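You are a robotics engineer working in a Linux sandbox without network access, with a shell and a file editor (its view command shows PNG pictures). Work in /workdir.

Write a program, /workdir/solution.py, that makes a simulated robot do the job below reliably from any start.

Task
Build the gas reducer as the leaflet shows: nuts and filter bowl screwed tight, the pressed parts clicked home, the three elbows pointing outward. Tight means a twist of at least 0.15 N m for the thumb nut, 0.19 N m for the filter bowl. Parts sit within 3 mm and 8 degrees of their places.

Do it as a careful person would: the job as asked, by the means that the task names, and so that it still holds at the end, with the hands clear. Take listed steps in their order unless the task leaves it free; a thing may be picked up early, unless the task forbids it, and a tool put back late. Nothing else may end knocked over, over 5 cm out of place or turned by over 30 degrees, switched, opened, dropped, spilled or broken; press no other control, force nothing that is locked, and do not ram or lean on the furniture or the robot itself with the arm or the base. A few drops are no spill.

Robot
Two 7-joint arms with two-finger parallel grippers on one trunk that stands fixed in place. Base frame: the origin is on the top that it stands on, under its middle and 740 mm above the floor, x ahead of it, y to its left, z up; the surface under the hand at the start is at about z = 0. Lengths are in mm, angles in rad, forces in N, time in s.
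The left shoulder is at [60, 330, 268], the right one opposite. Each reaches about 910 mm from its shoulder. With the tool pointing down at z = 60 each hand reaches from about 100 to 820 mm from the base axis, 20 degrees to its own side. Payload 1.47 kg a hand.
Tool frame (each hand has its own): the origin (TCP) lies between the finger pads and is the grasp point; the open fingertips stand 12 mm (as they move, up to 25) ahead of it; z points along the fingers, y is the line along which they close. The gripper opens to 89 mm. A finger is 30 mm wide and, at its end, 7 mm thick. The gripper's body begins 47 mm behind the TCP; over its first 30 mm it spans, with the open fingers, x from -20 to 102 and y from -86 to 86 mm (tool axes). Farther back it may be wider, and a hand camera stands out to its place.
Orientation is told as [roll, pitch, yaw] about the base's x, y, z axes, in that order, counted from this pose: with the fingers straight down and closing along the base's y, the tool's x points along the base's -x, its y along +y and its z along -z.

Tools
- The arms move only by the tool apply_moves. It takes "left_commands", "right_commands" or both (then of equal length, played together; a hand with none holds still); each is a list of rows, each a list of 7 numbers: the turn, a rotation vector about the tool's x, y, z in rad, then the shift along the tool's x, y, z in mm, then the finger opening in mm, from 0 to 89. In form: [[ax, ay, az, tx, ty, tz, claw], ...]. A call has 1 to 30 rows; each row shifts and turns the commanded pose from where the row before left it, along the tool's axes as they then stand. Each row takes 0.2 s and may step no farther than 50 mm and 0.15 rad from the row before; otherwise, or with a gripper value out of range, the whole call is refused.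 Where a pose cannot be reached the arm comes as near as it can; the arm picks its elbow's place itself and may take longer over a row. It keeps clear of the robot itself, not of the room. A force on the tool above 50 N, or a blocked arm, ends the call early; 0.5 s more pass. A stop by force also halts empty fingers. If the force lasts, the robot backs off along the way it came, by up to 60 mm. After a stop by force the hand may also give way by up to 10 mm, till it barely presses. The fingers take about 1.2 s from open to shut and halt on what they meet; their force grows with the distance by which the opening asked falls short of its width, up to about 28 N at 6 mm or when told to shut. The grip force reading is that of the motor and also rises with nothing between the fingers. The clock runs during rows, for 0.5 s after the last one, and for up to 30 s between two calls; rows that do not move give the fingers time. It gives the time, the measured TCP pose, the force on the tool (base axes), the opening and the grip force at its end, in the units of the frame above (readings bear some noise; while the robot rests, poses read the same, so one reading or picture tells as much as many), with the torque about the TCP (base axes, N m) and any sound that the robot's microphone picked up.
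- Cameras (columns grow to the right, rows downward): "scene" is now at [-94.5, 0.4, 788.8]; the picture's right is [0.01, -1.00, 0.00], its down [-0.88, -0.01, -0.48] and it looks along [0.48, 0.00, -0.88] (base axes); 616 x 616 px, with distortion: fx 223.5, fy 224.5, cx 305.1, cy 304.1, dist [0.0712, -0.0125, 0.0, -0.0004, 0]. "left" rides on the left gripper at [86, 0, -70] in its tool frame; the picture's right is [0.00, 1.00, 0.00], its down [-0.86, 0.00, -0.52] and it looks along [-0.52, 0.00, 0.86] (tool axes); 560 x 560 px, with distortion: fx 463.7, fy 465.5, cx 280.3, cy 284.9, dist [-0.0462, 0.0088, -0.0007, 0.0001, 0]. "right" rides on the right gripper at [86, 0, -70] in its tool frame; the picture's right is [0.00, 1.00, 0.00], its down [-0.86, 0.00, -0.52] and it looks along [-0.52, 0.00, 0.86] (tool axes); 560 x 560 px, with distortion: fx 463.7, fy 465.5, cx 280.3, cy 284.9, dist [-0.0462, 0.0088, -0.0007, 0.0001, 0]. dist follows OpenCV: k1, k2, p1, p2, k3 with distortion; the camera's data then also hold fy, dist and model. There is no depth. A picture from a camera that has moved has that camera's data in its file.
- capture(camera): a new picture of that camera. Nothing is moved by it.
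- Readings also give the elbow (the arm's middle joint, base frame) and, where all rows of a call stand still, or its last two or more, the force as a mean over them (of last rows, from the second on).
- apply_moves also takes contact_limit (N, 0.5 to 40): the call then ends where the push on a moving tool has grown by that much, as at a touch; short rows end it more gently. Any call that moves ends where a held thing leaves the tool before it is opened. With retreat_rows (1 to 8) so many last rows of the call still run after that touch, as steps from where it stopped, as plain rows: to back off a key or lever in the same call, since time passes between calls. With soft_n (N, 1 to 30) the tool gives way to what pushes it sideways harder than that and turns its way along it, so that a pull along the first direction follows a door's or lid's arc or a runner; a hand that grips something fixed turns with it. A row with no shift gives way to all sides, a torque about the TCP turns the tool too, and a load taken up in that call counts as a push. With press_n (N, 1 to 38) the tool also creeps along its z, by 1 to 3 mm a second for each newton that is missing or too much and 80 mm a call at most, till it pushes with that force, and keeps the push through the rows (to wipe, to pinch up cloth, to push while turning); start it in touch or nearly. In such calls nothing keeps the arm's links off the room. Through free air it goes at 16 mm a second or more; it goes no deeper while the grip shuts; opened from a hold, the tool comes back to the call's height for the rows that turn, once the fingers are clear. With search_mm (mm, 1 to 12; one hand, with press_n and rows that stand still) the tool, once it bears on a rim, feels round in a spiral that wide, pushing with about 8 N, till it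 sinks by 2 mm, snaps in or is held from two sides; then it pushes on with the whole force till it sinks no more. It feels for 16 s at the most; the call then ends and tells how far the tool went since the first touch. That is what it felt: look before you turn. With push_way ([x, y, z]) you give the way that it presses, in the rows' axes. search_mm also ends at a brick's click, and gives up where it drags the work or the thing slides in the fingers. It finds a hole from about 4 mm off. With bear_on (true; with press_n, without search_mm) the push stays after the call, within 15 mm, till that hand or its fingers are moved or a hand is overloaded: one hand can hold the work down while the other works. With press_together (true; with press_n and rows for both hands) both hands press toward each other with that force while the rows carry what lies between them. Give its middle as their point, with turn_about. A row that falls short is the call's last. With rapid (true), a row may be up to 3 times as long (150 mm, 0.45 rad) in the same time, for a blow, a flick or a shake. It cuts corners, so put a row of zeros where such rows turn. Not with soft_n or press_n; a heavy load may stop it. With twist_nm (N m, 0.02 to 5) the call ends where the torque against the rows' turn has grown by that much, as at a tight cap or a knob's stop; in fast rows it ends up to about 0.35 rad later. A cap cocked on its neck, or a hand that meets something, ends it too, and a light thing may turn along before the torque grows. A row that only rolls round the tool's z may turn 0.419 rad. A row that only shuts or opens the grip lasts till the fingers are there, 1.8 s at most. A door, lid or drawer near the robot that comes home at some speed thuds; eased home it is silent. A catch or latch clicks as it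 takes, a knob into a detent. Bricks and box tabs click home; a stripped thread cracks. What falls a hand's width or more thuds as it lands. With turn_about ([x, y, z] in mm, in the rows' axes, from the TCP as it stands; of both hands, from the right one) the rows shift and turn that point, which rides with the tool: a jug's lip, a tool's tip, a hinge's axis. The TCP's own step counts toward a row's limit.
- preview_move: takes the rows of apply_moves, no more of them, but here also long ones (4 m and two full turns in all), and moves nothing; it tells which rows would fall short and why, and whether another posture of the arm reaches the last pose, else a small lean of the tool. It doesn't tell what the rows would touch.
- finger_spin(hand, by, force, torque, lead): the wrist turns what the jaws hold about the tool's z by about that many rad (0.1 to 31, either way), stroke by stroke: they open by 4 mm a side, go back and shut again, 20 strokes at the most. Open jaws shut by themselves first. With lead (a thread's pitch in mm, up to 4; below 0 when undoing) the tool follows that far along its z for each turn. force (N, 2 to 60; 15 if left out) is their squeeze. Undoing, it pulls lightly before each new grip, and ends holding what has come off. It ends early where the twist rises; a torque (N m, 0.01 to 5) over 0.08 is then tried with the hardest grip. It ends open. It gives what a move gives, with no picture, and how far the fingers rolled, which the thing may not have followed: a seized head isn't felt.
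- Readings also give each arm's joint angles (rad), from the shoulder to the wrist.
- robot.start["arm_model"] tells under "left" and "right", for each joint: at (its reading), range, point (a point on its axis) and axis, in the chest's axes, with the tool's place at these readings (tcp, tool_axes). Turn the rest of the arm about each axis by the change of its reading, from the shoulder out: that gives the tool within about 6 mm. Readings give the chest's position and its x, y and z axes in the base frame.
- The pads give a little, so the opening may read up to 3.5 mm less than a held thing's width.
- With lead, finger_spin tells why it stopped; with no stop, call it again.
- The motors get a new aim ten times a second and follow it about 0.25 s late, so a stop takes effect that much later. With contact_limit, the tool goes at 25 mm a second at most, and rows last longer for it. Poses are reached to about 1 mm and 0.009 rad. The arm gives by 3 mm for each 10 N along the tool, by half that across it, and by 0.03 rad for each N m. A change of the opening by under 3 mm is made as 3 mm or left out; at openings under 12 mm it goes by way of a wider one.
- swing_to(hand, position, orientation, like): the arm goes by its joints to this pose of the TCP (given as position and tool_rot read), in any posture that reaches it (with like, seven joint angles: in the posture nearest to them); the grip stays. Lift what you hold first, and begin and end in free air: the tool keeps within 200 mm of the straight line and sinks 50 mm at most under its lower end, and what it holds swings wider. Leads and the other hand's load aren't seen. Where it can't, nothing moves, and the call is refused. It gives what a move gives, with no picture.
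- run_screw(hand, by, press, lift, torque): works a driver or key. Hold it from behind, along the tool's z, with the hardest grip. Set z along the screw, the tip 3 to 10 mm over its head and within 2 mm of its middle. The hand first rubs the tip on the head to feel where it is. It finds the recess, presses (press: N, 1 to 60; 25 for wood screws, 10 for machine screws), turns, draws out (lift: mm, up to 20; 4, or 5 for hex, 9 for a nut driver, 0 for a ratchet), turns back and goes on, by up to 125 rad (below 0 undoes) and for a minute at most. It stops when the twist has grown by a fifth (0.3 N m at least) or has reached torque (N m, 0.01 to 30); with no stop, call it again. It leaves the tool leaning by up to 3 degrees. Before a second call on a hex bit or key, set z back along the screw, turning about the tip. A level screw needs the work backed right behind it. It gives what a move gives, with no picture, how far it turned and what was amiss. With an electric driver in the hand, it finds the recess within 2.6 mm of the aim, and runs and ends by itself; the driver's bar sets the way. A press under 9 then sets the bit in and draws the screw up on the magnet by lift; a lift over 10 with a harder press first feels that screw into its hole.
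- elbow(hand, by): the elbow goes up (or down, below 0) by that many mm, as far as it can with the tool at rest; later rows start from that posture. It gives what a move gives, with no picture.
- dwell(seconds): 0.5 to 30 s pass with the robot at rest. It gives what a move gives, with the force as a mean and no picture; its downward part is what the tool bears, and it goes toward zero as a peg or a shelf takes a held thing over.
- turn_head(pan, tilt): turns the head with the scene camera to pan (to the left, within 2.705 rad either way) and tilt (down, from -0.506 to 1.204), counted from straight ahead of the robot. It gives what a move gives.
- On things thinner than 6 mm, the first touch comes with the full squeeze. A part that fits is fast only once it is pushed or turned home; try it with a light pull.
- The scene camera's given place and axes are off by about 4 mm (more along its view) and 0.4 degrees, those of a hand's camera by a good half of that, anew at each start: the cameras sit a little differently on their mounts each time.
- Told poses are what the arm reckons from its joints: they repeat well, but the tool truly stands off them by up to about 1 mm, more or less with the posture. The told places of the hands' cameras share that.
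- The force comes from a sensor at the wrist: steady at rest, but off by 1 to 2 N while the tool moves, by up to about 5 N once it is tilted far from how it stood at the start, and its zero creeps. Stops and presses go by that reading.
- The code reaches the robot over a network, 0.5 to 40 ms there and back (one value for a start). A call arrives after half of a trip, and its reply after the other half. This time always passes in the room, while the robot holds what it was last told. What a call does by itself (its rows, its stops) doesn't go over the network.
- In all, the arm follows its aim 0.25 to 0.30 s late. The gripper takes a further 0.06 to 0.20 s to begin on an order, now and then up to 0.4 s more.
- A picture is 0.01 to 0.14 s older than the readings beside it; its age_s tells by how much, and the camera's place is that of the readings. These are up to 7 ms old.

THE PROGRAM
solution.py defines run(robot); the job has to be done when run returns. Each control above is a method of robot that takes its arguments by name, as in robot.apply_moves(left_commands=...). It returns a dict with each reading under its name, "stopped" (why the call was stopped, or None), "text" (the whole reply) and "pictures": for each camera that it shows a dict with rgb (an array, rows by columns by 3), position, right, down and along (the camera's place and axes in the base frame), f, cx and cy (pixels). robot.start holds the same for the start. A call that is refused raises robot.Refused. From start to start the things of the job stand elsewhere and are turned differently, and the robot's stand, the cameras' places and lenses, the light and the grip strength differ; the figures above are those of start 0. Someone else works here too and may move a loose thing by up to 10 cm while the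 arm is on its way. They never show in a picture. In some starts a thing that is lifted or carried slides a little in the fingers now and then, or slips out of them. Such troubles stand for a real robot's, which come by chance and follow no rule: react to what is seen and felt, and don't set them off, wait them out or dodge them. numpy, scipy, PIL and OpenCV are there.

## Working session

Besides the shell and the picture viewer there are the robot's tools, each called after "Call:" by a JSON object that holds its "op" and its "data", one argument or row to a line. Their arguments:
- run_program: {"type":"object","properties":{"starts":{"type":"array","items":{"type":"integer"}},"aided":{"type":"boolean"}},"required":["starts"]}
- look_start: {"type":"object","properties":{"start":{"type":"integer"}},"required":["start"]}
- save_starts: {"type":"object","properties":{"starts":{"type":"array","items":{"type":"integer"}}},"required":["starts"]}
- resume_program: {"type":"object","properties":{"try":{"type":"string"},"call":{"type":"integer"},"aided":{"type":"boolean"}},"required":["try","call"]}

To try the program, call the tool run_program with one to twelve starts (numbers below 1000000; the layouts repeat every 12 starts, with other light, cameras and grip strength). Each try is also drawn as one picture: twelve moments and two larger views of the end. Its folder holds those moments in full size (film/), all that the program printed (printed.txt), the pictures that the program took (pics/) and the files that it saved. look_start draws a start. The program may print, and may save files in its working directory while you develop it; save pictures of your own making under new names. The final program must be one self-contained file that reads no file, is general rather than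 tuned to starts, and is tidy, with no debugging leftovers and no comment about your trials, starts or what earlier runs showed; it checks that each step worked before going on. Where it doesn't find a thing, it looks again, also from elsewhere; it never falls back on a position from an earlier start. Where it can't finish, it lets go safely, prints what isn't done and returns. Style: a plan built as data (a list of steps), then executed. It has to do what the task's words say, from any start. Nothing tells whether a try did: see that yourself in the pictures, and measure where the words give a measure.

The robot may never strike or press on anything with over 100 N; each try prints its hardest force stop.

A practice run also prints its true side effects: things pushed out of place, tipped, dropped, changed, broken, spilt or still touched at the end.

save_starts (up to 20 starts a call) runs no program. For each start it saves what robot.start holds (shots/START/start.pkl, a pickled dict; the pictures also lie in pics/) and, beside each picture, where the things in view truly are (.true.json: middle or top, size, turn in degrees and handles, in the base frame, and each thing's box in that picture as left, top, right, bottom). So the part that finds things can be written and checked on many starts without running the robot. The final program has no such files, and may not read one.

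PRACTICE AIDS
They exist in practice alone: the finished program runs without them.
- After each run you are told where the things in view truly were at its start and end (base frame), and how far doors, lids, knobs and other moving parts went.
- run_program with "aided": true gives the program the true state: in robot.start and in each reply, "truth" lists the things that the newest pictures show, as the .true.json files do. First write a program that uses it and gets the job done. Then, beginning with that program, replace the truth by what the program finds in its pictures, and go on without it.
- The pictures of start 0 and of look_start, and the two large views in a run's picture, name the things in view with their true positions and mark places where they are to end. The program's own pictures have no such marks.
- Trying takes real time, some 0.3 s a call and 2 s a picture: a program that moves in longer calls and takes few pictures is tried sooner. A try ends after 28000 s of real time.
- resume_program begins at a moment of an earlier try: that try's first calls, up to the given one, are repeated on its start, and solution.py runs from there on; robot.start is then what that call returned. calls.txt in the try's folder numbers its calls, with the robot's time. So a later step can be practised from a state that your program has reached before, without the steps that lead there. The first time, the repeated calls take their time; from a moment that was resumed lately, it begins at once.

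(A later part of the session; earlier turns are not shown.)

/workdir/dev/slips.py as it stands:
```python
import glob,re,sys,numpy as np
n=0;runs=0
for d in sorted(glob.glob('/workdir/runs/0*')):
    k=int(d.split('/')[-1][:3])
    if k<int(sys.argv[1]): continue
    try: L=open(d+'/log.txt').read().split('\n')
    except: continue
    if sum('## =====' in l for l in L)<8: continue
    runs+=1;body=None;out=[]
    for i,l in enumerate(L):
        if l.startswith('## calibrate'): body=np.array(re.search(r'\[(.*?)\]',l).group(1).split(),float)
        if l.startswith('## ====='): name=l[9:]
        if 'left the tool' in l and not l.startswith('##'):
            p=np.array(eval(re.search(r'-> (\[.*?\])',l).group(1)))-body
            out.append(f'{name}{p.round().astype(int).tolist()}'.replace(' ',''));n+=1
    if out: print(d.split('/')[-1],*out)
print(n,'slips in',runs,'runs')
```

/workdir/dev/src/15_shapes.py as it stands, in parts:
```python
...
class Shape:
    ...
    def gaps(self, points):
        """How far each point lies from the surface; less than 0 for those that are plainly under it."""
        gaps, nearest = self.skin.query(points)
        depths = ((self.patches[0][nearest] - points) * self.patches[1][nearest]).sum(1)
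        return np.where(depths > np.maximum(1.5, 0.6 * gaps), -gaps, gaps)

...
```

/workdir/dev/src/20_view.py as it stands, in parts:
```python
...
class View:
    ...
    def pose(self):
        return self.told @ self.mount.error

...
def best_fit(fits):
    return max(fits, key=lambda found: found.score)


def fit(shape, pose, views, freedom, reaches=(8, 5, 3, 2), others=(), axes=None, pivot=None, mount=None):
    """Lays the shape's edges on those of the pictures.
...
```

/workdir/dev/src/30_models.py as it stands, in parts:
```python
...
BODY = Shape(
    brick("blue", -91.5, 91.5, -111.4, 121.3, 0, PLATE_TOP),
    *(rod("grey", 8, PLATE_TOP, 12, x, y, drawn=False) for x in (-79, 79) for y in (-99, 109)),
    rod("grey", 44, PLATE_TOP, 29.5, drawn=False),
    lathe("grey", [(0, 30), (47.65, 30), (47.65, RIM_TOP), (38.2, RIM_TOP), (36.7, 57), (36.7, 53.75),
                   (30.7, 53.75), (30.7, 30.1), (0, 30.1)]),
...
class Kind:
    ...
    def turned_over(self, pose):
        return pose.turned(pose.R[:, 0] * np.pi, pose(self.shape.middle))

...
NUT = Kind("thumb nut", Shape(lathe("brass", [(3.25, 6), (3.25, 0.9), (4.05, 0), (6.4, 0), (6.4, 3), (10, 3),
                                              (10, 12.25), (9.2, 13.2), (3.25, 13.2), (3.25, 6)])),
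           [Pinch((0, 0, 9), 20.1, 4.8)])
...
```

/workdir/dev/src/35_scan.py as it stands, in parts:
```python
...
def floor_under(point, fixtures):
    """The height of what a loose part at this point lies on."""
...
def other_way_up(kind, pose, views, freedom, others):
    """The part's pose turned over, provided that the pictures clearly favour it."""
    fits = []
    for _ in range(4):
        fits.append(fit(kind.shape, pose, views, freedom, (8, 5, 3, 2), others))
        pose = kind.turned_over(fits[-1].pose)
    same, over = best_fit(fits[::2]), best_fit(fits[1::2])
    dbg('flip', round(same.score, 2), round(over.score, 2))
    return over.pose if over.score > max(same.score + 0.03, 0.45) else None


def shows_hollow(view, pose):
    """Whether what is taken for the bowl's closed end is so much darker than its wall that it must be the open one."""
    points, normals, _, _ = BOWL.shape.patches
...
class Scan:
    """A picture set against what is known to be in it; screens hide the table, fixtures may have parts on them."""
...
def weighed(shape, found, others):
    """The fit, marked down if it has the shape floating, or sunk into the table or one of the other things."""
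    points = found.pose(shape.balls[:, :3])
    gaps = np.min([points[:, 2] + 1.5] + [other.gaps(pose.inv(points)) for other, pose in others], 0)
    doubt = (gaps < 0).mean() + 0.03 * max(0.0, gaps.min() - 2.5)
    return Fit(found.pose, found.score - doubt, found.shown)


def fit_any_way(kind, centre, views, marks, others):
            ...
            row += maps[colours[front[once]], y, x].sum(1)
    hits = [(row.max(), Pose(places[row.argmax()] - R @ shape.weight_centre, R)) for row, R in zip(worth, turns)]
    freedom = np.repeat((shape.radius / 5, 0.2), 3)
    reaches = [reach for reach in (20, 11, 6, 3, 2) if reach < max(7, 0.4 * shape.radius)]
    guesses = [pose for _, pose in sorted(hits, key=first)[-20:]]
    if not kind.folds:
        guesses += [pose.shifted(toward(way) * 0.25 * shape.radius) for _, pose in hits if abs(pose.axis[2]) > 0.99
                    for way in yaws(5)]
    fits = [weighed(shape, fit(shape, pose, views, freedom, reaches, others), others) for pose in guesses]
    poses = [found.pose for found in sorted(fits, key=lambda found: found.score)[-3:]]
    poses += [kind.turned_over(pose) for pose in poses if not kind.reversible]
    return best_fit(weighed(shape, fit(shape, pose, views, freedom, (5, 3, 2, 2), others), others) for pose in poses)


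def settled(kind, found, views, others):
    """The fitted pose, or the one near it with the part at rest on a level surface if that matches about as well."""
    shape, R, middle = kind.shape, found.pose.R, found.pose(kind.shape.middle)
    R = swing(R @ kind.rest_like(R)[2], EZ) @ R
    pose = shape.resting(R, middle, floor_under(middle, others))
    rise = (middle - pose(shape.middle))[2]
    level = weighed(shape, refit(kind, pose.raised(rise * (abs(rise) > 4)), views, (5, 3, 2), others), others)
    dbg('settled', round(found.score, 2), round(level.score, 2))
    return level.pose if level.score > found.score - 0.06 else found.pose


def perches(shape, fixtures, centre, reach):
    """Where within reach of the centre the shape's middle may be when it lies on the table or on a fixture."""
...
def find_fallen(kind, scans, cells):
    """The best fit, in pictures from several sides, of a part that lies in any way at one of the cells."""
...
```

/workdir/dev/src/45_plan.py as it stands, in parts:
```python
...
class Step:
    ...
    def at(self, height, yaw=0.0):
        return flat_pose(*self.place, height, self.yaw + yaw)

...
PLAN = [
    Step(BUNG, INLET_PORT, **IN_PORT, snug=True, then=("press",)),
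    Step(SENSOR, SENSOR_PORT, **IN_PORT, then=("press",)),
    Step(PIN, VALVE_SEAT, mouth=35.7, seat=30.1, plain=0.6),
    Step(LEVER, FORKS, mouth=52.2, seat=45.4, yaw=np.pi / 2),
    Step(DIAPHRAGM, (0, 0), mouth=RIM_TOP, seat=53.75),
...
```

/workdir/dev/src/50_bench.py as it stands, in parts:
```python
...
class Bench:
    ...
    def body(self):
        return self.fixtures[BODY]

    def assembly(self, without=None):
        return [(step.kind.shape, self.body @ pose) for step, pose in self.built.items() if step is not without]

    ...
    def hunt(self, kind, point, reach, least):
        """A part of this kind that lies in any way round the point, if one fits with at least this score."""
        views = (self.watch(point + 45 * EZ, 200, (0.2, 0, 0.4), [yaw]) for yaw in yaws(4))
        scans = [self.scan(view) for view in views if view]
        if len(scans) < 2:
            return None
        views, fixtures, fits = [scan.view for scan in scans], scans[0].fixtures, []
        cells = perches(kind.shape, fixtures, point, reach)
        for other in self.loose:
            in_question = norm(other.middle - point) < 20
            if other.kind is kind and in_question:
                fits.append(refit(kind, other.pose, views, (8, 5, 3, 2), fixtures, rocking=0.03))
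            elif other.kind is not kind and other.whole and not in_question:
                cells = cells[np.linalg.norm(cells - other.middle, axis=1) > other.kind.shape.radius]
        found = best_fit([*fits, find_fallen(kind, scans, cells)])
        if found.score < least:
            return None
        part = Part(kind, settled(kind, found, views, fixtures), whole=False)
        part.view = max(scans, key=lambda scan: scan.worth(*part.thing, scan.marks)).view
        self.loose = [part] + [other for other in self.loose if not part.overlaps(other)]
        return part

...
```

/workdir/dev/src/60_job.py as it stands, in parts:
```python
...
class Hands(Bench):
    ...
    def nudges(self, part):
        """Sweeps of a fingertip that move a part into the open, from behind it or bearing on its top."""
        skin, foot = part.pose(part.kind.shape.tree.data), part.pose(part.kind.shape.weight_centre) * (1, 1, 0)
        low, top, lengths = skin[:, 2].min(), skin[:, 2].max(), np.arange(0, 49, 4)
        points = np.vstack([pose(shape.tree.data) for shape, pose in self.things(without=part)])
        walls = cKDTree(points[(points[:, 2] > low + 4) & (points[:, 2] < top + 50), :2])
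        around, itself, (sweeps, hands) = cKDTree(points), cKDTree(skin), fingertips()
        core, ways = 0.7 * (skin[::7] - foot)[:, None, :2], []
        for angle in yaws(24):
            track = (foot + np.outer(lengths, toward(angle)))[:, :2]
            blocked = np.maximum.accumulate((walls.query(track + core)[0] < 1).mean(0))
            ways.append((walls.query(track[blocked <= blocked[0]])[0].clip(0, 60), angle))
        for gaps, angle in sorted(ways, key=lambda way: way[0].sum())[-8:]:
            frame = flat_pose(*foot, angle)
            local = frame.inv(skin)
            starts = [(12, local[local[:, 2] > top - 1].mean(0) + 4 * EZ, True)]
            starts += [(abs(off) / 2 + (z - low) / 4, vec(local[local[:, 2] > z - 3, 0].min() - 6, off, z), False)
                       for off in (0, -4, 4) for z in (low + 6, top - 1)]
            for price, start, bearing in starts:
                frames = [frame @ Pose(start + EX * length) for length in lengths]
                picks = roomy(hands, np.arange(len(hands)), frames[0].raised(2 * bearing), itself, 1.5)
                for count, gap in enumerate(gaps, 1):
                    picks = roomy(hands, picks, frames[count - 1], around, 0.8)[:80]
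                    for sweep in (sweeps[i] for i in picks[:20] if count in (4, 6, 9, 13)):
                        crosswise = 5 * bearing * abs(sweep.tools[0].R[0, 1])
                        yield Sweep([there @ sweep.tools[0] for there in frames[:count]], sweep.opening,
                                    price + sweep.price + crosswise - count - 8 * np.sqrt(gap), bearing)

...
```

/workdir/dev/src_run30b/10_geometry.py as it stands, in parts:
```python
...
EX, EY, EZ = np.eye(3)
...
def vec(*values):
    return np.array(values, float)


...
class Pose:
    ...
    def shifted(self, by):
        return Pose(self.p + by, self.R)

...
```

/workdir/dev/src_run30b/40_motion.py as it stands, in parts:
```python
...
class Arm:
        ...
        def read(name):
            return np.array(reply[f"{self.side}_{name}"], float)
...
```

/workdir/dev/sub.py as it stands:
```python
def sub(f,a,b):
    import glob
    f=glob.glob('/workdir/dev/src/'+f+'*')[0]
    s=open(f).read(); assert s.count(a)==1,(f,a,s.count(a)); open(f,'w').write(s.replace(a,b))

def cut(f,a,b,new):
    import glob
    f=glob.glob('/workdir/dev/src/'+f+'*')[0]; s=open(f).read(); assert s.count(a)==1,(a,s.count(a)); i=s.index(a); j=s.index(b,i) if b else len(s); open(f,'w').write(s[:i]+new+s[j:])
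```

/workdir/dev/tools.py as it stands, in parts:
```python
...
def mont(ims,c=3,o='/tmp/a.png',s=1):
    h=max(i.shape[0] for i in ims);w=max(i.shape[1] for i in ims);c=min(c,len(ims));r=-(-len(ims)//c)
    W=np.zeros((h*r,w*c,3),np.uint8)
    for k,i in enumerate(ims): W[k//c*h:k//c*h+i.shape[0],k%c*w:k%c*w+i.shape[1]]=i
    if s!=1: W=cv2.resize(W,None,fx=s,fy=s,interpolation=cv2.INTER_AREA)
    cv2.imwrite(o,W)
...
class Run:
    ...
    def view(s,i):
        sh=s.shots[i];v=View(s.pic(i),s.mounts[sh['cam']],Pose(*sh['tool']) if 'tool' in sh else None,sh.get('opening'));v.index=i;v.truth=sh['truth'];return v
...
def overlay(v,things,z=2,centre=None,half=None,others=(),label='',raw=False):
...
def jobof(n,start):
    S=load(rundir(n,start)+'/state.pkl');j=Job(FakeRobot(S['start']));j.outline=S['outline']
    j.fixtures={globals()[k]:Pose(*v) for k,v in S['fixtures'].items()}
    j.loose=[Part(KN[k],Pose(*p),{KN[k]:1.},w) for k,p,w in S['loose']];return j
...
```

```bash
cd /workdir && cat > /tmp/t.py <<'E'
import sys; sys.argv=['x']
exec(open('/workdir/dev/hunts.py').read())
r=Run(32,0); j=jobof(31,0); j.built={d:d.at(d.seat) for d in PLAN[:8]}; ims=[]
L=open(r.dir+'/log.txt').read().split('## fallen')
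for k in (0,1):
    last=int(re.findall(r'-> #(\d+)',L[k])[-1]); views=[r.view(i) for i in range(last-3,last+1)]
    scans=[Scan(v,j.outline,[],[(BODY,j.body)]+j.assembly()) for v in views]
    f=find_fallen(NUT,scans,perches(NUT.shape,scans[0].fixtures,j.body.p,110))
    for v in views: ims.append(overlay(v,[(NUT.shape,f.pose)],2.5,vec(400,10,40),55,scans[0].fixtures))
mont(ims,4)
E
python3 /tmp/t.py
```

```text
     [400.  16.  40.] [398.15  14.09  40.43] [-1.   -0.05 -0.03] 0.76 0.123 0.46
     [404.   8.  36.] [402.2   10.59  39.26] [-1.    0.02 -0.02] 0.48 0.129 0.55
     [408.  12.  48.] [404.79   9.29  50.45] [-1.    0.   -0.03] 0.48 0.162 0.3
```

View /tmp/a.png

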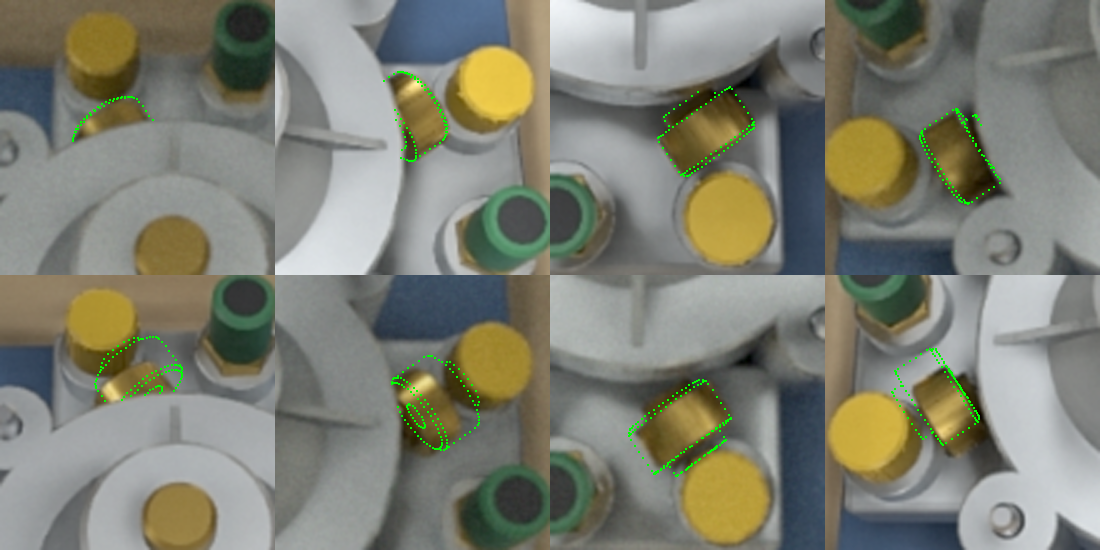

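```bash
cd /workdir && python3 dev/slips.py 14 | cut -c1-170 | tail -40; grep -h "INJECT thumb" runs/031*/log.txt | tr '\n' ';' | sed 's/## INJECT thumb nut//g'; for s in 1 4; do grep -E "INJECT thumb|FAILED" runs/031_start$s/log.txt; done
```

```text
023_start24 valvelever[-57,130,151]
023_start29 filterbowl[14,83,135]
023_start30 valvelever[-178,-96,97] thumbnut[175,-305,90]
028_start39 thumbnut[22,-178,94]
028_start41 cover[36,255,157] waterelbow[112,-287,143]
028_start43 adjustercap[6,-149,155]
028_start45 waterelbow[109,-193,96]
030_start51 gaselbow[-144,-9,166] waterelbow[77,-158,143]
030_start58 thumbnut[97,-197,94]
030_start69 cover[118,291,157] thumbnut[55,30,118]
031_start3 thumbnut[24,-180,94] thumbnut[100,-345,93] filterbowl[203,313,95] gaselbow[-174,-18,92] gaselbow[-101,-18,108]
031_start8 inletbung[-93,-75,142] waterelbow[-89,-81,93]
031_start9 thumbnut[37,-43,95]
22 slips in 41 runs
 bring 6 7 [ 40.  39. 119.]; bring 6 7 [ 39.  39. 117.]; pick 2 4 [-156. -105.   94.]; bring 0 5 [-77.  31. 113.]; bring 8 12 [ 40. -39. 118.]; pick 4 4 [  24. -180.   94.]; bring 5 6 [-39. -39. 117.]; bring 10 14 [ 39.  38. 118.]; bring 3 11 [-33.   9. 167.]; bring 1 11 [  -8. -134.  118.]; bring 3 8 [ 64. -65. 114.]; bring 3 16 [  74. -205.  168.]; pick 4 4 [  28. -472.   94.]; bring 8 10 [ 39.  39. 117.]; pick 1 4 [-281.  -36.   99.]; bring 10 20 [ -68. -217.  144.]; bring 0 11 [-149.  -83.  168.]; pick 1 4 [130.  -1.  94.]; bring 0 5 [-25. -71. 112.]; bring 16 24 [148. 243. 146.]; bring 6 10 [ 39. -39. 116.];## INJECT thumb nut bring 6 7 [ 39.  39. 117.]
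## FAILED thumb nut
## FAILED thumb nut
## FAILED thumb nut
## FAILED thumb nut
## INJECT thumb nut bring 10 14 [ 39.  38. 118.]
## FAILED thumb nut
## FAILED thumb nut
## FAILED thumb nut
## FAILED thumb nut
## FAILED filter element
```

```bash
cd /workdir && cat > /tmp/ed.py <<'E'
exec(open('/workdir/dev/sub.py').read())
cut('35','    fits = [weighed(shape, fit(shape, pose, views, freedom, reaches, others), others) for pose in guesses]','def settled','''    fits = []
    for _ in range(3):
        fits += [weighed(shape, fit(shape, pose, views, freedom, reaches, others), others) for pose in guesses]
        guesses = [found.pose for found in sorted(fits, key=lambda found: found.score)[-3:]]
        guesses += [kind.turned_over(pose) for pose in guesses if not kind.reversible]
        guesses += [pose.shifted(pose.R @ way * 0.2 * shape.radius) for pose in guesses[2::3]
                    for way in (EX, EY, EZ, -EX, -EY, -EZ) if best_fit(fits).score < 0.68]
    return best_fit(fits)


''')
sub('60','crosswise - count - 8 * np.sqrt(gap), bearing)','crosswise - count - 4 * np.sqrt([gap, gaps[-1]]).sum(), bearing)')
sub('50','''            elif other.kind is not kind and other.whole and not in_question:
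''','''            elif other.whole and not in_question and not floor_under(other.middle, fixtures):
''')
E
python3 /tmp/ed.py; python3 /tmp/t.py; export OMP_NUM_THREADS=1 OPENBLAS_NUM_THREADS=1; python3 dev/hunts.py | grep -v '^     '
```

```text
     [400.  16.  40.] [398.1   14.04  40.7 ] [-1.    0.02 -0.03] 0.78 0.124 0.46
     [404.   8.  36.] [406.56   8.43  39.14] [-0.94  0.03 -0.34] 0.49 0.143 0.4
     [408.  12.  48.] [404.9    9.44  50.41] [-1.   -0.01 -0.05] 0.49 0.162 0.3
5 main spring [59, 60, 61, 62] -> [419.99 158.51  16.9 ] [-0.99  0.01  0.1 ] 0.7 3s
   truth [[420.0, 159.0, 20.0]]
5 cover [231, 232, 233, 234] -> [402.12 201.29  59.87] [-0.4   0.43  0.81] 0.63 42s
   truth [[403.0, 202.0, 60.0]]
5 ring magnet [415, 416, 417, 418] -> [0. 0. 5.] [0. 0. 1.] 0.0 16s
   truth [[109.0, 266.0, 10.0]]
0 thumb nut [96, 97, 98, 99] -> [398.26  14.19  39.99] [-1.   -0.   -0.03] 0.78 4s
   truth [[398.0, 14.0, 39.0], [147.0, -79.0, 7.0], [363.0, -329.0, 7.0]]
3 thumb nut [132, 133, 134, 135] -> [318.78  42.32  36.9 ] [-0.    0.04  1.  ] 0.82 4s
   truth [[363.0, -229.0, 7.0], [384.0, 139.0, 73.0], [347.0, -312.0, 7.0], [319.0, 42.0, 37.0]]
9 thumb nut [192, 193, 194, 195] -> [337.67  39.18  38.09] [ 0.01 -0.   -1.  ] 0.65 12s
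   truth [[384.0, 139.0, 73.0], [337.0, 39.0, 37.0], [306.0, 61.0, 73.0], [306.0, 139.0, 73.0]]
9 valve lever [43, 44, 45, 46] -> [346.03 102.11  41.99] [ 0.16 -0.91 -0.39] 0.75 13s
   truth [[346.0, 102.0, 41.0]]
4 filter element [272, 273, 274, 275] -> [231.05 173.68  15.84] [-0.72 -0.09  0.69] 0.44 8s
   truth [[347.0, 390.0, 11.0]]
```

```bash
cd /workdir && ls dev dev/src && wc -l dev/src/*.py && cat dev/build.sh && cat dev/faults.py && cat dev/harness.py
```

```text
dev:
base0.py
build.sh
cal0.pkl
cal0z.pkl
dry.py
dryrests.py
drytight.py
e1.py
e10.py
e11.py
e12.py
e13.py
e2.py
e3.py
e4.py
e5.py
e6.py
e7.py
e8.py
e9.py
faults.py
fitbody.py
fitparts.py
flips.py
harness.py
holds.py
holdset.py
hunts.py
idset.py
measures.py
mkstate.py
mont.py
pickset.py
presses.py
remeasure.py
sec.sh
slips.py
src
src_run23
src_run30b
studies.py
sub.py
testscan.py
tools.py

dev/src:
00_head.py
10_geometry.py
15_shapes.py
20_view.py
30_models.py
35_scan.py
40_motion.py
45_plan.py
50_bench.py
60_job.py
70_build.py
    13 dev/src/00_head.py
    98 dev/src/10_geometry.py
   170 dev/src/15_shapes.py
   245 dev/src/20_view.py
   160 dev/src/30_models.py
   327 dev/src/35_scan.py
   337 dev/src/40_motion.py
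    54 dev/src/45_plan.py
   287 dev/src/50_bench.py
   450 dev/src/60_job.py
   306 dev/src/70_build.py
  2447 total
#!/bin/bash
# build.sh [experiment.py]: development build with the logging harness
cd /workdir; cat dev/src/*.py $1 dev/harness.py > solution.py; python3 -m py_compile solution.py


FAULT_P = 0.5
_RNG = None; _PEND = []
_carry = Hands.carry
def _carry2(self, arm, path, rest=3):
    import sys
    who = sys._getframe(1).f_code.co_name
    if arm.load and _PEND and _PEND[0] == who:
        _PEND.pop(); k = int(_RNG.integers(0, len(path))) + (who == 'pick'); name = arm.load.kind.name
        rows = (arm.rows(path) + arm.still(5))[:k + 4]
        arm.claw = min(89.0, arm.width + 5)
        rows = [r[:6] + [arm.claw] if i >= k else r for i, r in enumerate(rows)]
        arm.trail = [arm.aim] + path
        arm.send(rows); arm.load = None
        print('INJECT', name, who, k, len(path), self.body.inv(arm.pose.p).round())
        raise Trouble('slip')
    return _carry(self, arm, path, rest)
Hands.carry = _carry2
def run(robot):
    global _RNG
    _RNG = np.random.default_rng(int(robot.start['pictures']['scene']['rgb'].sum()))
    job, failed = Job(robot), []
    job.prepare()
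    for step in PLAN:
        if COVER in failed and step.kind in (NUT, CAP) or SPRING in failed and step.kind is SPRING_SEAT or DIAPHRAGM in failed and step.kind in (SPRING, SPRING_SEAT) or ELEMENT in failed and step.kind is MAGNET: continue
        _PEND[:] = [('bring' if _RNG.random() < .8 else 'pick')] if _RNG.random() < FAULT_P else []
        if not job.carry_out(step):
            failed.append(step.kind); print('FAILED', step.kind.name); _PEND.clear(); job.stand_back(); job.astray = None
    job.stand_back()
    print('failed:', [k.name for k in failed])


# ================= development harness (not part of the final program)
import pickle as _pk, time as _tm, sys as _sys
np.set_printoptions(precision=2, suppress=True, linewidth=170)
class _Tap:
    def __init__(s, robot):
        s._r = robot; s.start = robot.start; s.Refused = robot.Refused; s.n = 0; s.shots = []; s.f = open('log.txt', 'w'); s.truth = {}; s.t0=_tm.time(); s.wait=0
    def __getattr__(s, name):
        fn = getattr(s._r, name)
        def call(**kw):
            short = {k: (v if not k.endswith('commands') else (len(v), np.round(np.sum(v, 0)[:6], 2).tolist(), v[-1][6])) for k, v in kw.items()}
            t=_tm.time()
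            try: r = fn(**kw)
            except s.Refused as e:
                s.f.write(f'REFUSED {name} {short} {e}\n'); raise
            finally: s.wait+=_tm.time()-t
            s.n += 1
            h = kw.get('hand') or next((k[:-9] for k in kw if k.endswith('_commands')), None)
            extra = [l for l in r['text'].split('\n') if not l.startswith(('left_', 'right_', 'time', 'chest', 'head', 'left joints', 'right joints'))]
            st = ''
            if h and h + '_position' in r:
                st = ' '.join(str(r[h + '_' + k]).replace(' ', '') for k in ('position', 'tool_rot', 'wrist_force', 'moment', 'grip_width', 'grip_force')) + ' q' + str(np.round(r[h + '_joint angles'], 1).tolist()).replace(' ', '')
            if name == 'capture': st = f'#{len(s.shots)}'; extra = []; s.shots.append(dict(n=s.n, cam=kw['camera'], truth=r.get('truth')))
            s.f.write(f"{s.n} t{r.get('time')} {name} {str(short).replace(' ','').replace('_commands','')} -> {st} {' | '.join(extra)}\n"); s.f.flush()
            return r
        return call
_TAP = None
_look = Arm.look
def _look2(self):
    v = _look(self); v.index = len(_TAP.shots) - 1; v.truth = _TAP.shots[-1]['truth']
    _TAP.shots[-1].update(tool=(self.pose.p, self.pose.R), opening=self.width, q=self.q, mount=(self.mount.error.p, self.mount.error.R), by=_sys._getframe(1).f_code.co_name)
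    return v
Arm.look = _look2
_prepare = Job.prepare
def _prepare2(self):
    _prepare(self); P = lambda p: (p.p, p.R)
    _pk.dump(dict(start={k: v for k, v in self.robot.start.items() if k != 'pictures'}, outline=self.outline, fixtures={n: P(self.fixtures[s]) for n, s in (('BODY', BODY), ('BLOCK', BLOCK), ('LEAFLET', LEAFLET)) if s in self.fixtures},
                  loose=[(p.kind.name, P(p.pose), p.whole) for p in self.loose]), open('state.pkl', 'wb'))
Job.prepare = _prepare2
_print = print
def print(*a, quiet=False, sep=" "):
    if _TAP: _TAP.f.write('## ' + ' '.join(map(str, a)) + '\n'); _TAP.f.flush()
    if not quiet: _print(*a, sep=sep)
def dbg(*a): print(*a, quiet=True)
_inner = run
def run(robot):
    global _TAP
    _TAP = _Tap(robot)
    try: _inner(_TAP)
    finally:
        _pk.dump(_TAP.shots, open('shots.pkl', 'wb')); print(f'real {_tm.time()-_TAP.t0:.0f}s, in calls {_TAP.wait:.0f}s, pictures {len(_TAP.shots)}')
```

```bash
cd /workdir && cat dev/src/45_plan.py dev/src/70_build.py
```

```text
# ---------------------------------------------------------------- the plan

@dataclass(eq=False)
class Step:
    """A part, its place on the body and what is done to it once it is set in. Heights are those of its underside."""
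    kind: Kind
    place: tuple
    mouth: float  # where it first meets its guide on the way down
    seat: float  # where it is home
    proud: float = 0.0  # how far above its seat it stands when it is only set in
    snug: bool = False  # whether it has to be pushed even so far
    leeway: float = 1.3  # how much too high it may be felt without a search for the way in
    plain: float = 0.48  # the share of its edges that has to show for it to count as there
    then: tuple = ()
    yaw: float = 0.0
    pitch: float = 0.0
    torque: float = 0.0

    def at(self, height, yaw=0.0):
        return flat_pose(*self.place, height, self.yaw + yaw)

    def admits(self, pose):
        """Whether a part in this pose is set in as it should be."""
        off, folds = pose.p - self.at(self.seat).p, 0 if "point" in self.then else self.kind.folds
        twist = abs(wrap(pose.yaw - self.yaw, 2 * np.pi / folds)) * self.kind.shape.radius if folds else 0
        return (norm(off[:2]) < 2.5 and -3 < off[2] < self.proud + 2.8 + 2 * self.snug and twist < 3
                and pose.axis[2] > np.cos(0.12))


ATTEMPTS = 6  # at each step
TORQUE_MARGIN = 1.5
UPRIGHT_ONLY = (PIN, COVER, NUT, CAP)  # set in with the fingers straight down
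IN_PORT = dict(mouth=PORT_TOP, seat=PORT_TOP - 9, proud=1.5)

PLAN = [
    Step(BUNG, INLET_PORT, **IN_PORT, snug=True, then=("press",)),
    Step(SENSOR, SENSOR_PORT, **IN_PORT, then=("press",)),
    Step(PIN, VALVE_SEAT, mouth=35.7, seat=30.1, plain=0.6),
    Step(LEVER, FORKS, mouth=52.2, seat=45.4, yaw=np.pi / 2),
    Step(DIAPHRAGM, (0, 0), mouth=RIM_TOP, seat=53.75),
    Step(SPRING, (0, 0), mouth=75.75, seat=57.75),
    Step(SPRING_SEAT, (0, 0), mouth=87.45, seat=82.45),
    Step(COVER, (0, 0), mouth=72.0, seat=59.2),
    *(Step(NUT, stud, mouth=72.0, seat=65.5, proud=5.8, leeway=-3, then=("screw",), pitch=1.0, torque=0.15)
      for stud in STUDS),
    Step(CAP, (0, 0), mouth=112.2, seat=103.1, proud=1.7, then=("press",)),
    Step(ELEMENT, FILTER_POST, mouth=75.5, seat=37.8),
    Step(MAGNET, FILTER_POST, mouth=75.5, seat=63.8),
    Step(BOWL, FILTER_POST, mouth=37.8, seat=32.0, proud=4.3, leeway=4, then=("screw",), pitch=1.5, torque=0.19),
    Step(GAS_ELBOW, GAS_PORT, **IN_PORT, then=("point", "press"), yaw=np.pi),
    *(Step(WATER_ELBOW, port, **IN_PORT, then=("point", "press"), yaw=-np.pi / 2) for port in WATER_PORTS),
]


# ---------------------------------------------------------------- building

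class Job(Hands):
    """The actions that the plan is made of."""

    def __init__(self, robot):
        super().__init__(robot)
        self.last_seen = None  # where to begin looking for the part in work
        self.astray = None  # that part, if it has just been seen to lie otherwise than it should

    @property
    def clicked(self):
        """Whether the part in work has been heard to snap home."""
        return any(arm.clicks for arm in self.arms)

    def prepare(self):
        self.find_fixtures()
        views = [view for arm in self.arms for view in self.calibrate(arm)]
        guesses = [self.fixtures[LEAFLET].shifted((x, y, 0)) for x in (-8, 4) for y in (-12, 0, 12)]
        found = best_fit(fit(LEAFLET, guess, views, (10, 10, 0, 0, 0, 0.03), (25, 15, 8, 4, 2)) for guess in guesses)
        dbg('leaflet', found.pose.p, found.pose.p - self.fixtures[LEAFLET].p, round(found.score, 2), round(found.shown))
        if found.score > 0.42 and found.shown > 400:
            self.fixtures[LEAFLET] = found.pose
        self.survey(self.body((-60, 0, 0)), 380, lambda: not any(map(self.lacking, KINDS)))

    def sight_body(self, arm, view):
        """Corrects the body's place as this camera sees it from here."""
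        others = self.assembly() + ([(arm.load.kind.shape, arm.pose @ arm.load.pose)] if arm.load else [])
        found = fit(BODY, self.body, [view], (2, 2, 0.7, 0, 0, 0.01), (8, 5, 3, 2), others)
        dbg('body', found.pose.p, round(found.pose.yaw, 4), round(found.score, 2), round(found.shown))
        if found.score > 0.35 and found.shown > 400:
            self.fixtures[BODY] = found.pose

    def top_near(self, step):
        """The height of the tallest thing over which the step's part comes down."""
        tops = [step.mouth]
        for shape, pose in [(BODY, Pose())] + [(done.kind.shape, pose) for done, pose in self.built.items()]:
            points = pose(shape.balls[:, :3])
            tops += list(points[np.linalg.norm(points[:, :2] - step.place, axis=1) < step.kind.shape.radius + 8, 2])
        return max(tops)

    def aims(self, step, pose):
        """The priced poses in which a part that now lies like this may be let go, the rise over them and the tilts."""
        kind = step.kind
        if "point" in step.then:
            turns = [(abs(yaw) + bool(yaw), yaw) for yaw in np.arange(-3, 4) / 3]
        else:
            turns = [(0, yaw + (0 if kind.folds else pose.yaw)) for yaw in yaws(kind.folds or 24)]
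        height = step.seat + step.proud
        if pose.axis[2] < 0.9:
            height = max(height, step.mouth - 5)
        goals = [(price, self.body @ step.at(height, yaw)) for price, yaw in turns]
        return goals, max(self.top_near(step) + 16, TRAVEL_HEIGHT) - height, (0.0,) if kind in UPRIGHT_ONLY else TILTS

    def held_at(self, arm):
        """Where the held part's underside is, in the body's frame."""
        if not arm.load:
            raise Trouble("the part left the fingers on its way in")
        return (self.body.inv @ arm.pose @ arm.load.pose).p

    def insert(self, step, move):
        """Brings the held part over its place and feels it in."""
        arm, wanted, rest = move.arm, self.body.inv @ move.goal, step.seat + step.proud
        for _ in range(3):
            self.sight_body(arm, self.bring(arm, self.body @ wanted, move.rise))
            tool = self.body @ wanted @ arm.load.pose.inv
            if room_to_open(tool, arm.width, 0, self.things()) < -0.5:
                raise Trouble(f"the {step.kind.name} sits askew in the fingers")
            arm.line(tool.raised(move.rise - 2))
            arm.line(tool.raised(self.top_near(step) + 3 - wanted.p[2]), step=10, rest=2)
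            stopped = arm.feel(tool.raised(rest - 3.5 - wanted.p[2]))
            dbg('touch', stopped, (self.body.inv @ arm.pose @ arm.load.pose).p - step.at(rest).p if arm.load else None)
            for leeway in (step.leeway, 1.3, 1.3):
                before = self.held_at(arm)[2]
                if not stopped or before < rest + leeway or step.snug:
                    break
                reply = arm.send(arm.still(4), press_n=6, search_mm=4, push_way=(-arm.pose.R[2]).tolist())
                dbg('search', (self.body.inv @ arm.pose @ arm.load.pose).p - step.at(rest).p if arm.load else None, str(reply['stopped'])[28:90])
                if self.held_at(arm)[2] > before - 2:
                    break
            for force in (5, 10, 15, 20, 25, 30, 35) if step.snug else ():
                if step.seat < self.held_at(arm)[2] < step.mouth + 1 - force / 8 and not arm.clicks:
                    arm.push(force)
                    dbg('pushed', force, (self.body.inv @ arm.pose @ arm.load.pose).p - step.at(rest).p if arm.load else None, arm.force, arm.clicks)
            entered = self.held_at(arm)[2] < max(rest + 1.5, rest + step.leeway, step.mouth - 3)
            arm.relax()
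            dbg('relaxed', (self.body.inv @ arm.pose @ arm.load.pose).p - step.at(rest).p if arm.load else None, arm.force - arm.unloaded)
            if norm(self.held_at(arm)[:2] - step.place) < (5 if arm.pose.axis[2] < -0.99 else 8) and entered:
                return
            self.carry(arm, straight(arm.aim, Pose((*arm.aim.p[:2], tool.p[2] + move.rise), arm.aim.R), step=10))
        raise Trouble(f"the {step.kind.name} does not go in")

    def measure(self, step, views, yaw):
        """The fit, in the body's frame, of the part that should stand at its place with about this yaw."""
        shape, spin = step.kind.shape, 0.1 * bool(step.kind.folds)
        others = [(BODY, Pose())] + [(done.kind.shape, pose) for done, pose in self.built.items() if done is not step]

        def best(guesses, shift=0.3, tilt=0.015):
            return best_fit(fit(shape, guess, views, (shift, shift, 1.5, tilt, tilt, spin), (7, 5, 3, 2), others,
                                pivot=shape.middle * EZ) for guess in guesses)

        if spin:
            turns = yaw + np.arange(-5, 6) * 0.07
            yaw = best(flat_pose(*step.place, step.seat + step.proud / 2, angle) for angle in turns).pose.yaw
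        upright = [flat_pose(*step.place, height, yaw) for height in np.arange(step.seat, step.seat + step.proud + 6, 2.5)]
        found = best(upright)
        if found.score < 0.6:
            leaning = [pose.turned(toward(way) * 0.18, pose.p) for pose in upright[::2] for way in yaws(6)]
            askew = best(upright + leaning * (len(views) > 1), 1.5, 0.08)
            found = askew if askew.score > found.score + 0.06 else found
        dbg('measure', len(views), found.pose.p - step.at(step.seat).p, found.pose.axis[:2] * 57.3, 'yaw', round(wrap(found.pose.yaw - step.yaw) * 57.3, 1), round(found.score, 2), round(found.shown))
        return found

    def examine(self, arm, step):
        """Makes sure that the step's part stands in its place, looking from other sides where in doubt."""
        pose, view, views = self.built[step], arm.look(), []
        for turned in (None, 1.6, -3.2):
            if turned:
                top = self.body(step.at(max(pose.p[2] + 2 * step.kind.shape.half[2], step.mouth) + 2).p)
                view = self.watch(top, 200, along=[arm.pose.yaw + turned], arms=[arm]) or view
            self.sight_body(arm, view)
            views.append(view.within(self.body))
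            found = self.measure(step, views, pose.yaw)
            if found.score > step.plain and step.admits(found.pose):
                self.built[step] = found.pose
                return
        del self.built[step]
        if found.score > step.plain:
            self.astray = Part(step.kind, self.body @ found.pose, whole=False, view=view)
            self.loose.append(self.astray)
            raise Trouble(f"the {step.kind.name} stands askew")
        raise Trouble(f"the {step.kind.name} does not show in its place")

    def fetch(self, step):
        """Finds the step's part and takes it in a grip that suits its place, laying it differently first if need be."""
        aims = partial(self.aims, step)
        for laid in range(7):
            part, self.astray = self.astray or self.seek(step.kind, self.last_seen), None
            self.last_seen = part.middle
            for arm in self.busy:
                if arm.drift > 1.3:
                    self.park(arm)
            move = self.choose(part, *aims(part.pose), easy=laid < 2)
            detour = None if move else self.detour(part, aims)
            move = move or detour or self.choose(part, *aims(part.pose))
            if not move:
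                self.nudge_clear(part)
            elif not self.pick(part, move):
                self.astray = part
            elif detour:
                self.last_seen = move.goal.p
                self.set_down(move.arm, move.goal)
            else:
                return move
        raise Trouble(f"no grip was found for the {step.kind.name}")

    def set_in(self, step):
        move = self.fetch(step)
        for arm in self.arms:
            arm.clicks = 0
        try:
            self.insert(step, move)
            left_at = self.let_go(move.arm).pose
        except Trouble as trouble:
            if move.arm.load or norm((move.arm.pose.p - move.goal.p)[:2]) > 40:
                raise
            print(f"{step.kind.name}: {trouble} over its place")
            left_at = move.goal
            move.arm.rise(max(3.0, move.goal.p[2] + move.rise + 35 - move.arm.pose.p[2]))
            move.arm.grip(move.grasp.pinch.width + 29)
        self.built[step] = self.body.inv @ left_at
        self.examine(move.arm, step)

    def attend(self, step, sweeps):
        """Stands over the handiest of the sweeps, given in the body's frame, and looks at the body from there."""
        arm, sweep = self.stand_over(sweeps, step, self.body)
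        self.sight_body(arm, arm.look())
        arm.grip(sweep.opening)
        return arm, sweep

    def straddle(self, step, sweeps):
        """Lowers the open fingers round the step's part, to the start of the handiest of the sweeps."""
        arm, sweep = self.attend(step, sweeps)
        tool = self.body @ sweep.tools[0]
        arm.line(tool.raised(30))
        if arm.line(tool, rest=2, contact_limit=5)["stopped"]:
            raise Trouble(f"the fingers met something beside the {step.kind.name}")
        return arm, sweep

    def turnings(self, step):
        """Ways to turn an elbow in its port outward, wholly or in part."""
        height, error = self.built[step].p[2], wrap(self.built[step].yaw - step.yaw)
        shares = (0, 0.3, 0.5, 0.7) if abs(error) > 0.4 else (0,)
        for pinch, yaw, aside, left in itertools.product(step.kind.pinches[:2], yaws(2), (0, 6, -6, 10, -10), shares):
            hold = grasp_at(Pose(), pinch, yaw, 0.0, aside).tool
            yield Sweep([step.at(height, angle) @ hold for angle in np.linspace(error, error * left, 8)],
                        pinch.width + 7, 6 * left + abs(aside) / 10 + 2 * step.kind.pinches.index(pinch))

    def point(self, step):
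        """Turns an elbow in its port till it points outward."""
        for _ in range(6):
            if abs(wrap(self.built[step].yaw - step.yaw)) < (0.13 if self.clicked else 0.05):
                return
            if self.clicked:
                break
            arm, sweep = self.straddle(step, self.turnings(step))
            arm.grip(sweep.opening - 11)
            arm.send(arm.rows(through([arm.aim] + [self.body @ tool for tool in sweep.tools[1:]])) + arm.still(2))
            arm.load = Part(step.kind, sweep.tools[0].inv @ self.built.pop(step))
            self.built[step] = self.body.inv @ self.let_go(arm).pose
            self.examine(arm, step)
        raise Trouble(f"the {step.kind.name} does not turn to point outward")

    def press(self, step):
        """Presses on the part's top with the shut fingers, harder and harder, till it clicks."""
        if self.clicked:
            return
        top = self.built[step]((0, 0, 2 * step.kind.shape.half[2])) + EZ * tip_reach(0)
        to_go = max(0.5, self.built[step].p[2] - step.seat)
        arm, sweep = self.attend(step, [Sweep([Pose(top - EZ * down, attitude(yaw)) for down in (0, to_go)], 0)
                                        for yaw in yaws(16)])
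        tool = self.body @ sweep.tools[0]
        arm.line(tool.raised(6), step=15, rest=2)
        arm.feel(tool.raised(-5))
        dbg('top', round(self.body.inv(arm.pose.p)[2] - tip_reach(0) - 2 * step.kind.shape.half[2] - step.seat, 2))
        for force in (12, 18, 24, 29, 34, 38, 38):
            if not arm.clicks:
                arm.push(force)
                dbg('pressed', force, round(self.body.inv(arm.pose.p)[2] - tip_reach(0) - 2 * step.kind.shape.half[2] - step.seat, 2), arm.force, arm.clicks)
        if arm.clicks:
            arm.push(15)
        arm.relax()
        arm.line(tool.raised(25), step=10, rest=2)
        arm.grip(50)
        self.examine(arm, step)
        if not arm.clicks:
            raise Trouble(f"the {step.kind.name} did not click")

    def screw(self, step):
        """Runs a nut or the bowl down its thread and tightens it."""
        pinch, height = step.kind.pinches[0], self.built[step].p[2]
        to_go, tight = height - step.seat, 0
        arm, sweep = self.straddle(step, [Sweep([grasp.tool, grasp.tool.raised(-to_go)], pinch.width + 9)
                                          for grasp in grasps([pinch], step.at(height), [0.0])])
        seated = sweep.tools[-1]
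        for _ in range(6):
            reply = arm.note(self.robot.finger_spin(hand=arm.side, by=25, force=20, lead=step.pitch,
                                                    torque=step.torque * TORQUE_MARGIN))
            dbg('spun', self.body.inv(arm.pose.p) - seated.p, reply.get('fingers rolled'), reply['stopped'])
            to_go = max(0.0, to_go - step.pitch * reply["fingers rolled"] / (2 * np.pi))
            tight = tight + 1 if "torque" in (reply["stopped"] or "") else 0
            if tight == 2:
                break
            arm.line(self.body @ seated.raised(to_go), rest=2)
        arm.rise(50, rest=3)
        self.examine(arm, step)
        if tight < 2 or self.built[step].p[2] > step.seat + 2.2:
            raise Trouble(f"the {step.kind.name} did not come tight on its seat")

    def recover(self):
        """Frees the hands after something has gone wrong."""
        for arm in self.busy:
            self.last_seen = arm.pose.p * (1, 1, 0)
            self.withdraw(arm)
            if arm.load:
                self.put_aside(arm)

    def carry_out(self, step):
        """Does one step of the plan, trying again where it can; tells whether it is done."""
        self.last_seen, self.tried = self.body(step.at(0).p), []
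        for attempt in range(ATTEMPTS):
            try:
                dbg('=====', step.kind.name)
                if attempt:
                    self.recover()
                for arm in self.busy:
                    if arm.drift > 1.3 or attempt > 2:
                        self.park(arm)
                if step not in self.built:
                    self.set_in(step)
                for action in step.then:
                    getattr(self, action)(step)
                return True
            except (Trouble, self.robot.Refused) as trouble:
                print(f"{step.kind.name}: {trouble}")
                self.upset.add(step.kind)
        return False

    def stand_back(self):
        for action in (self.recover, *(lambda arm=arm: self.park(arm) for arm in self.busy)):
            try:
                action()
            except (Trouble, self.robot.Refused) as trouble:
                print(trouble)


def run(robot):
    job, to_do = Job(robot), list(PLAN)
    try:
        job.prepare()
        while to_do and job.carry_out(to_do[0]):
            to_do.pop(0)
    except (Trouble, robot.Refused) as trouble:
        print(trouble)
    job.stand_back()
    print("Not done: " + ", ".join(step.kind.name for step in to_do) if to_do else "The gas reducer is built.")
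```

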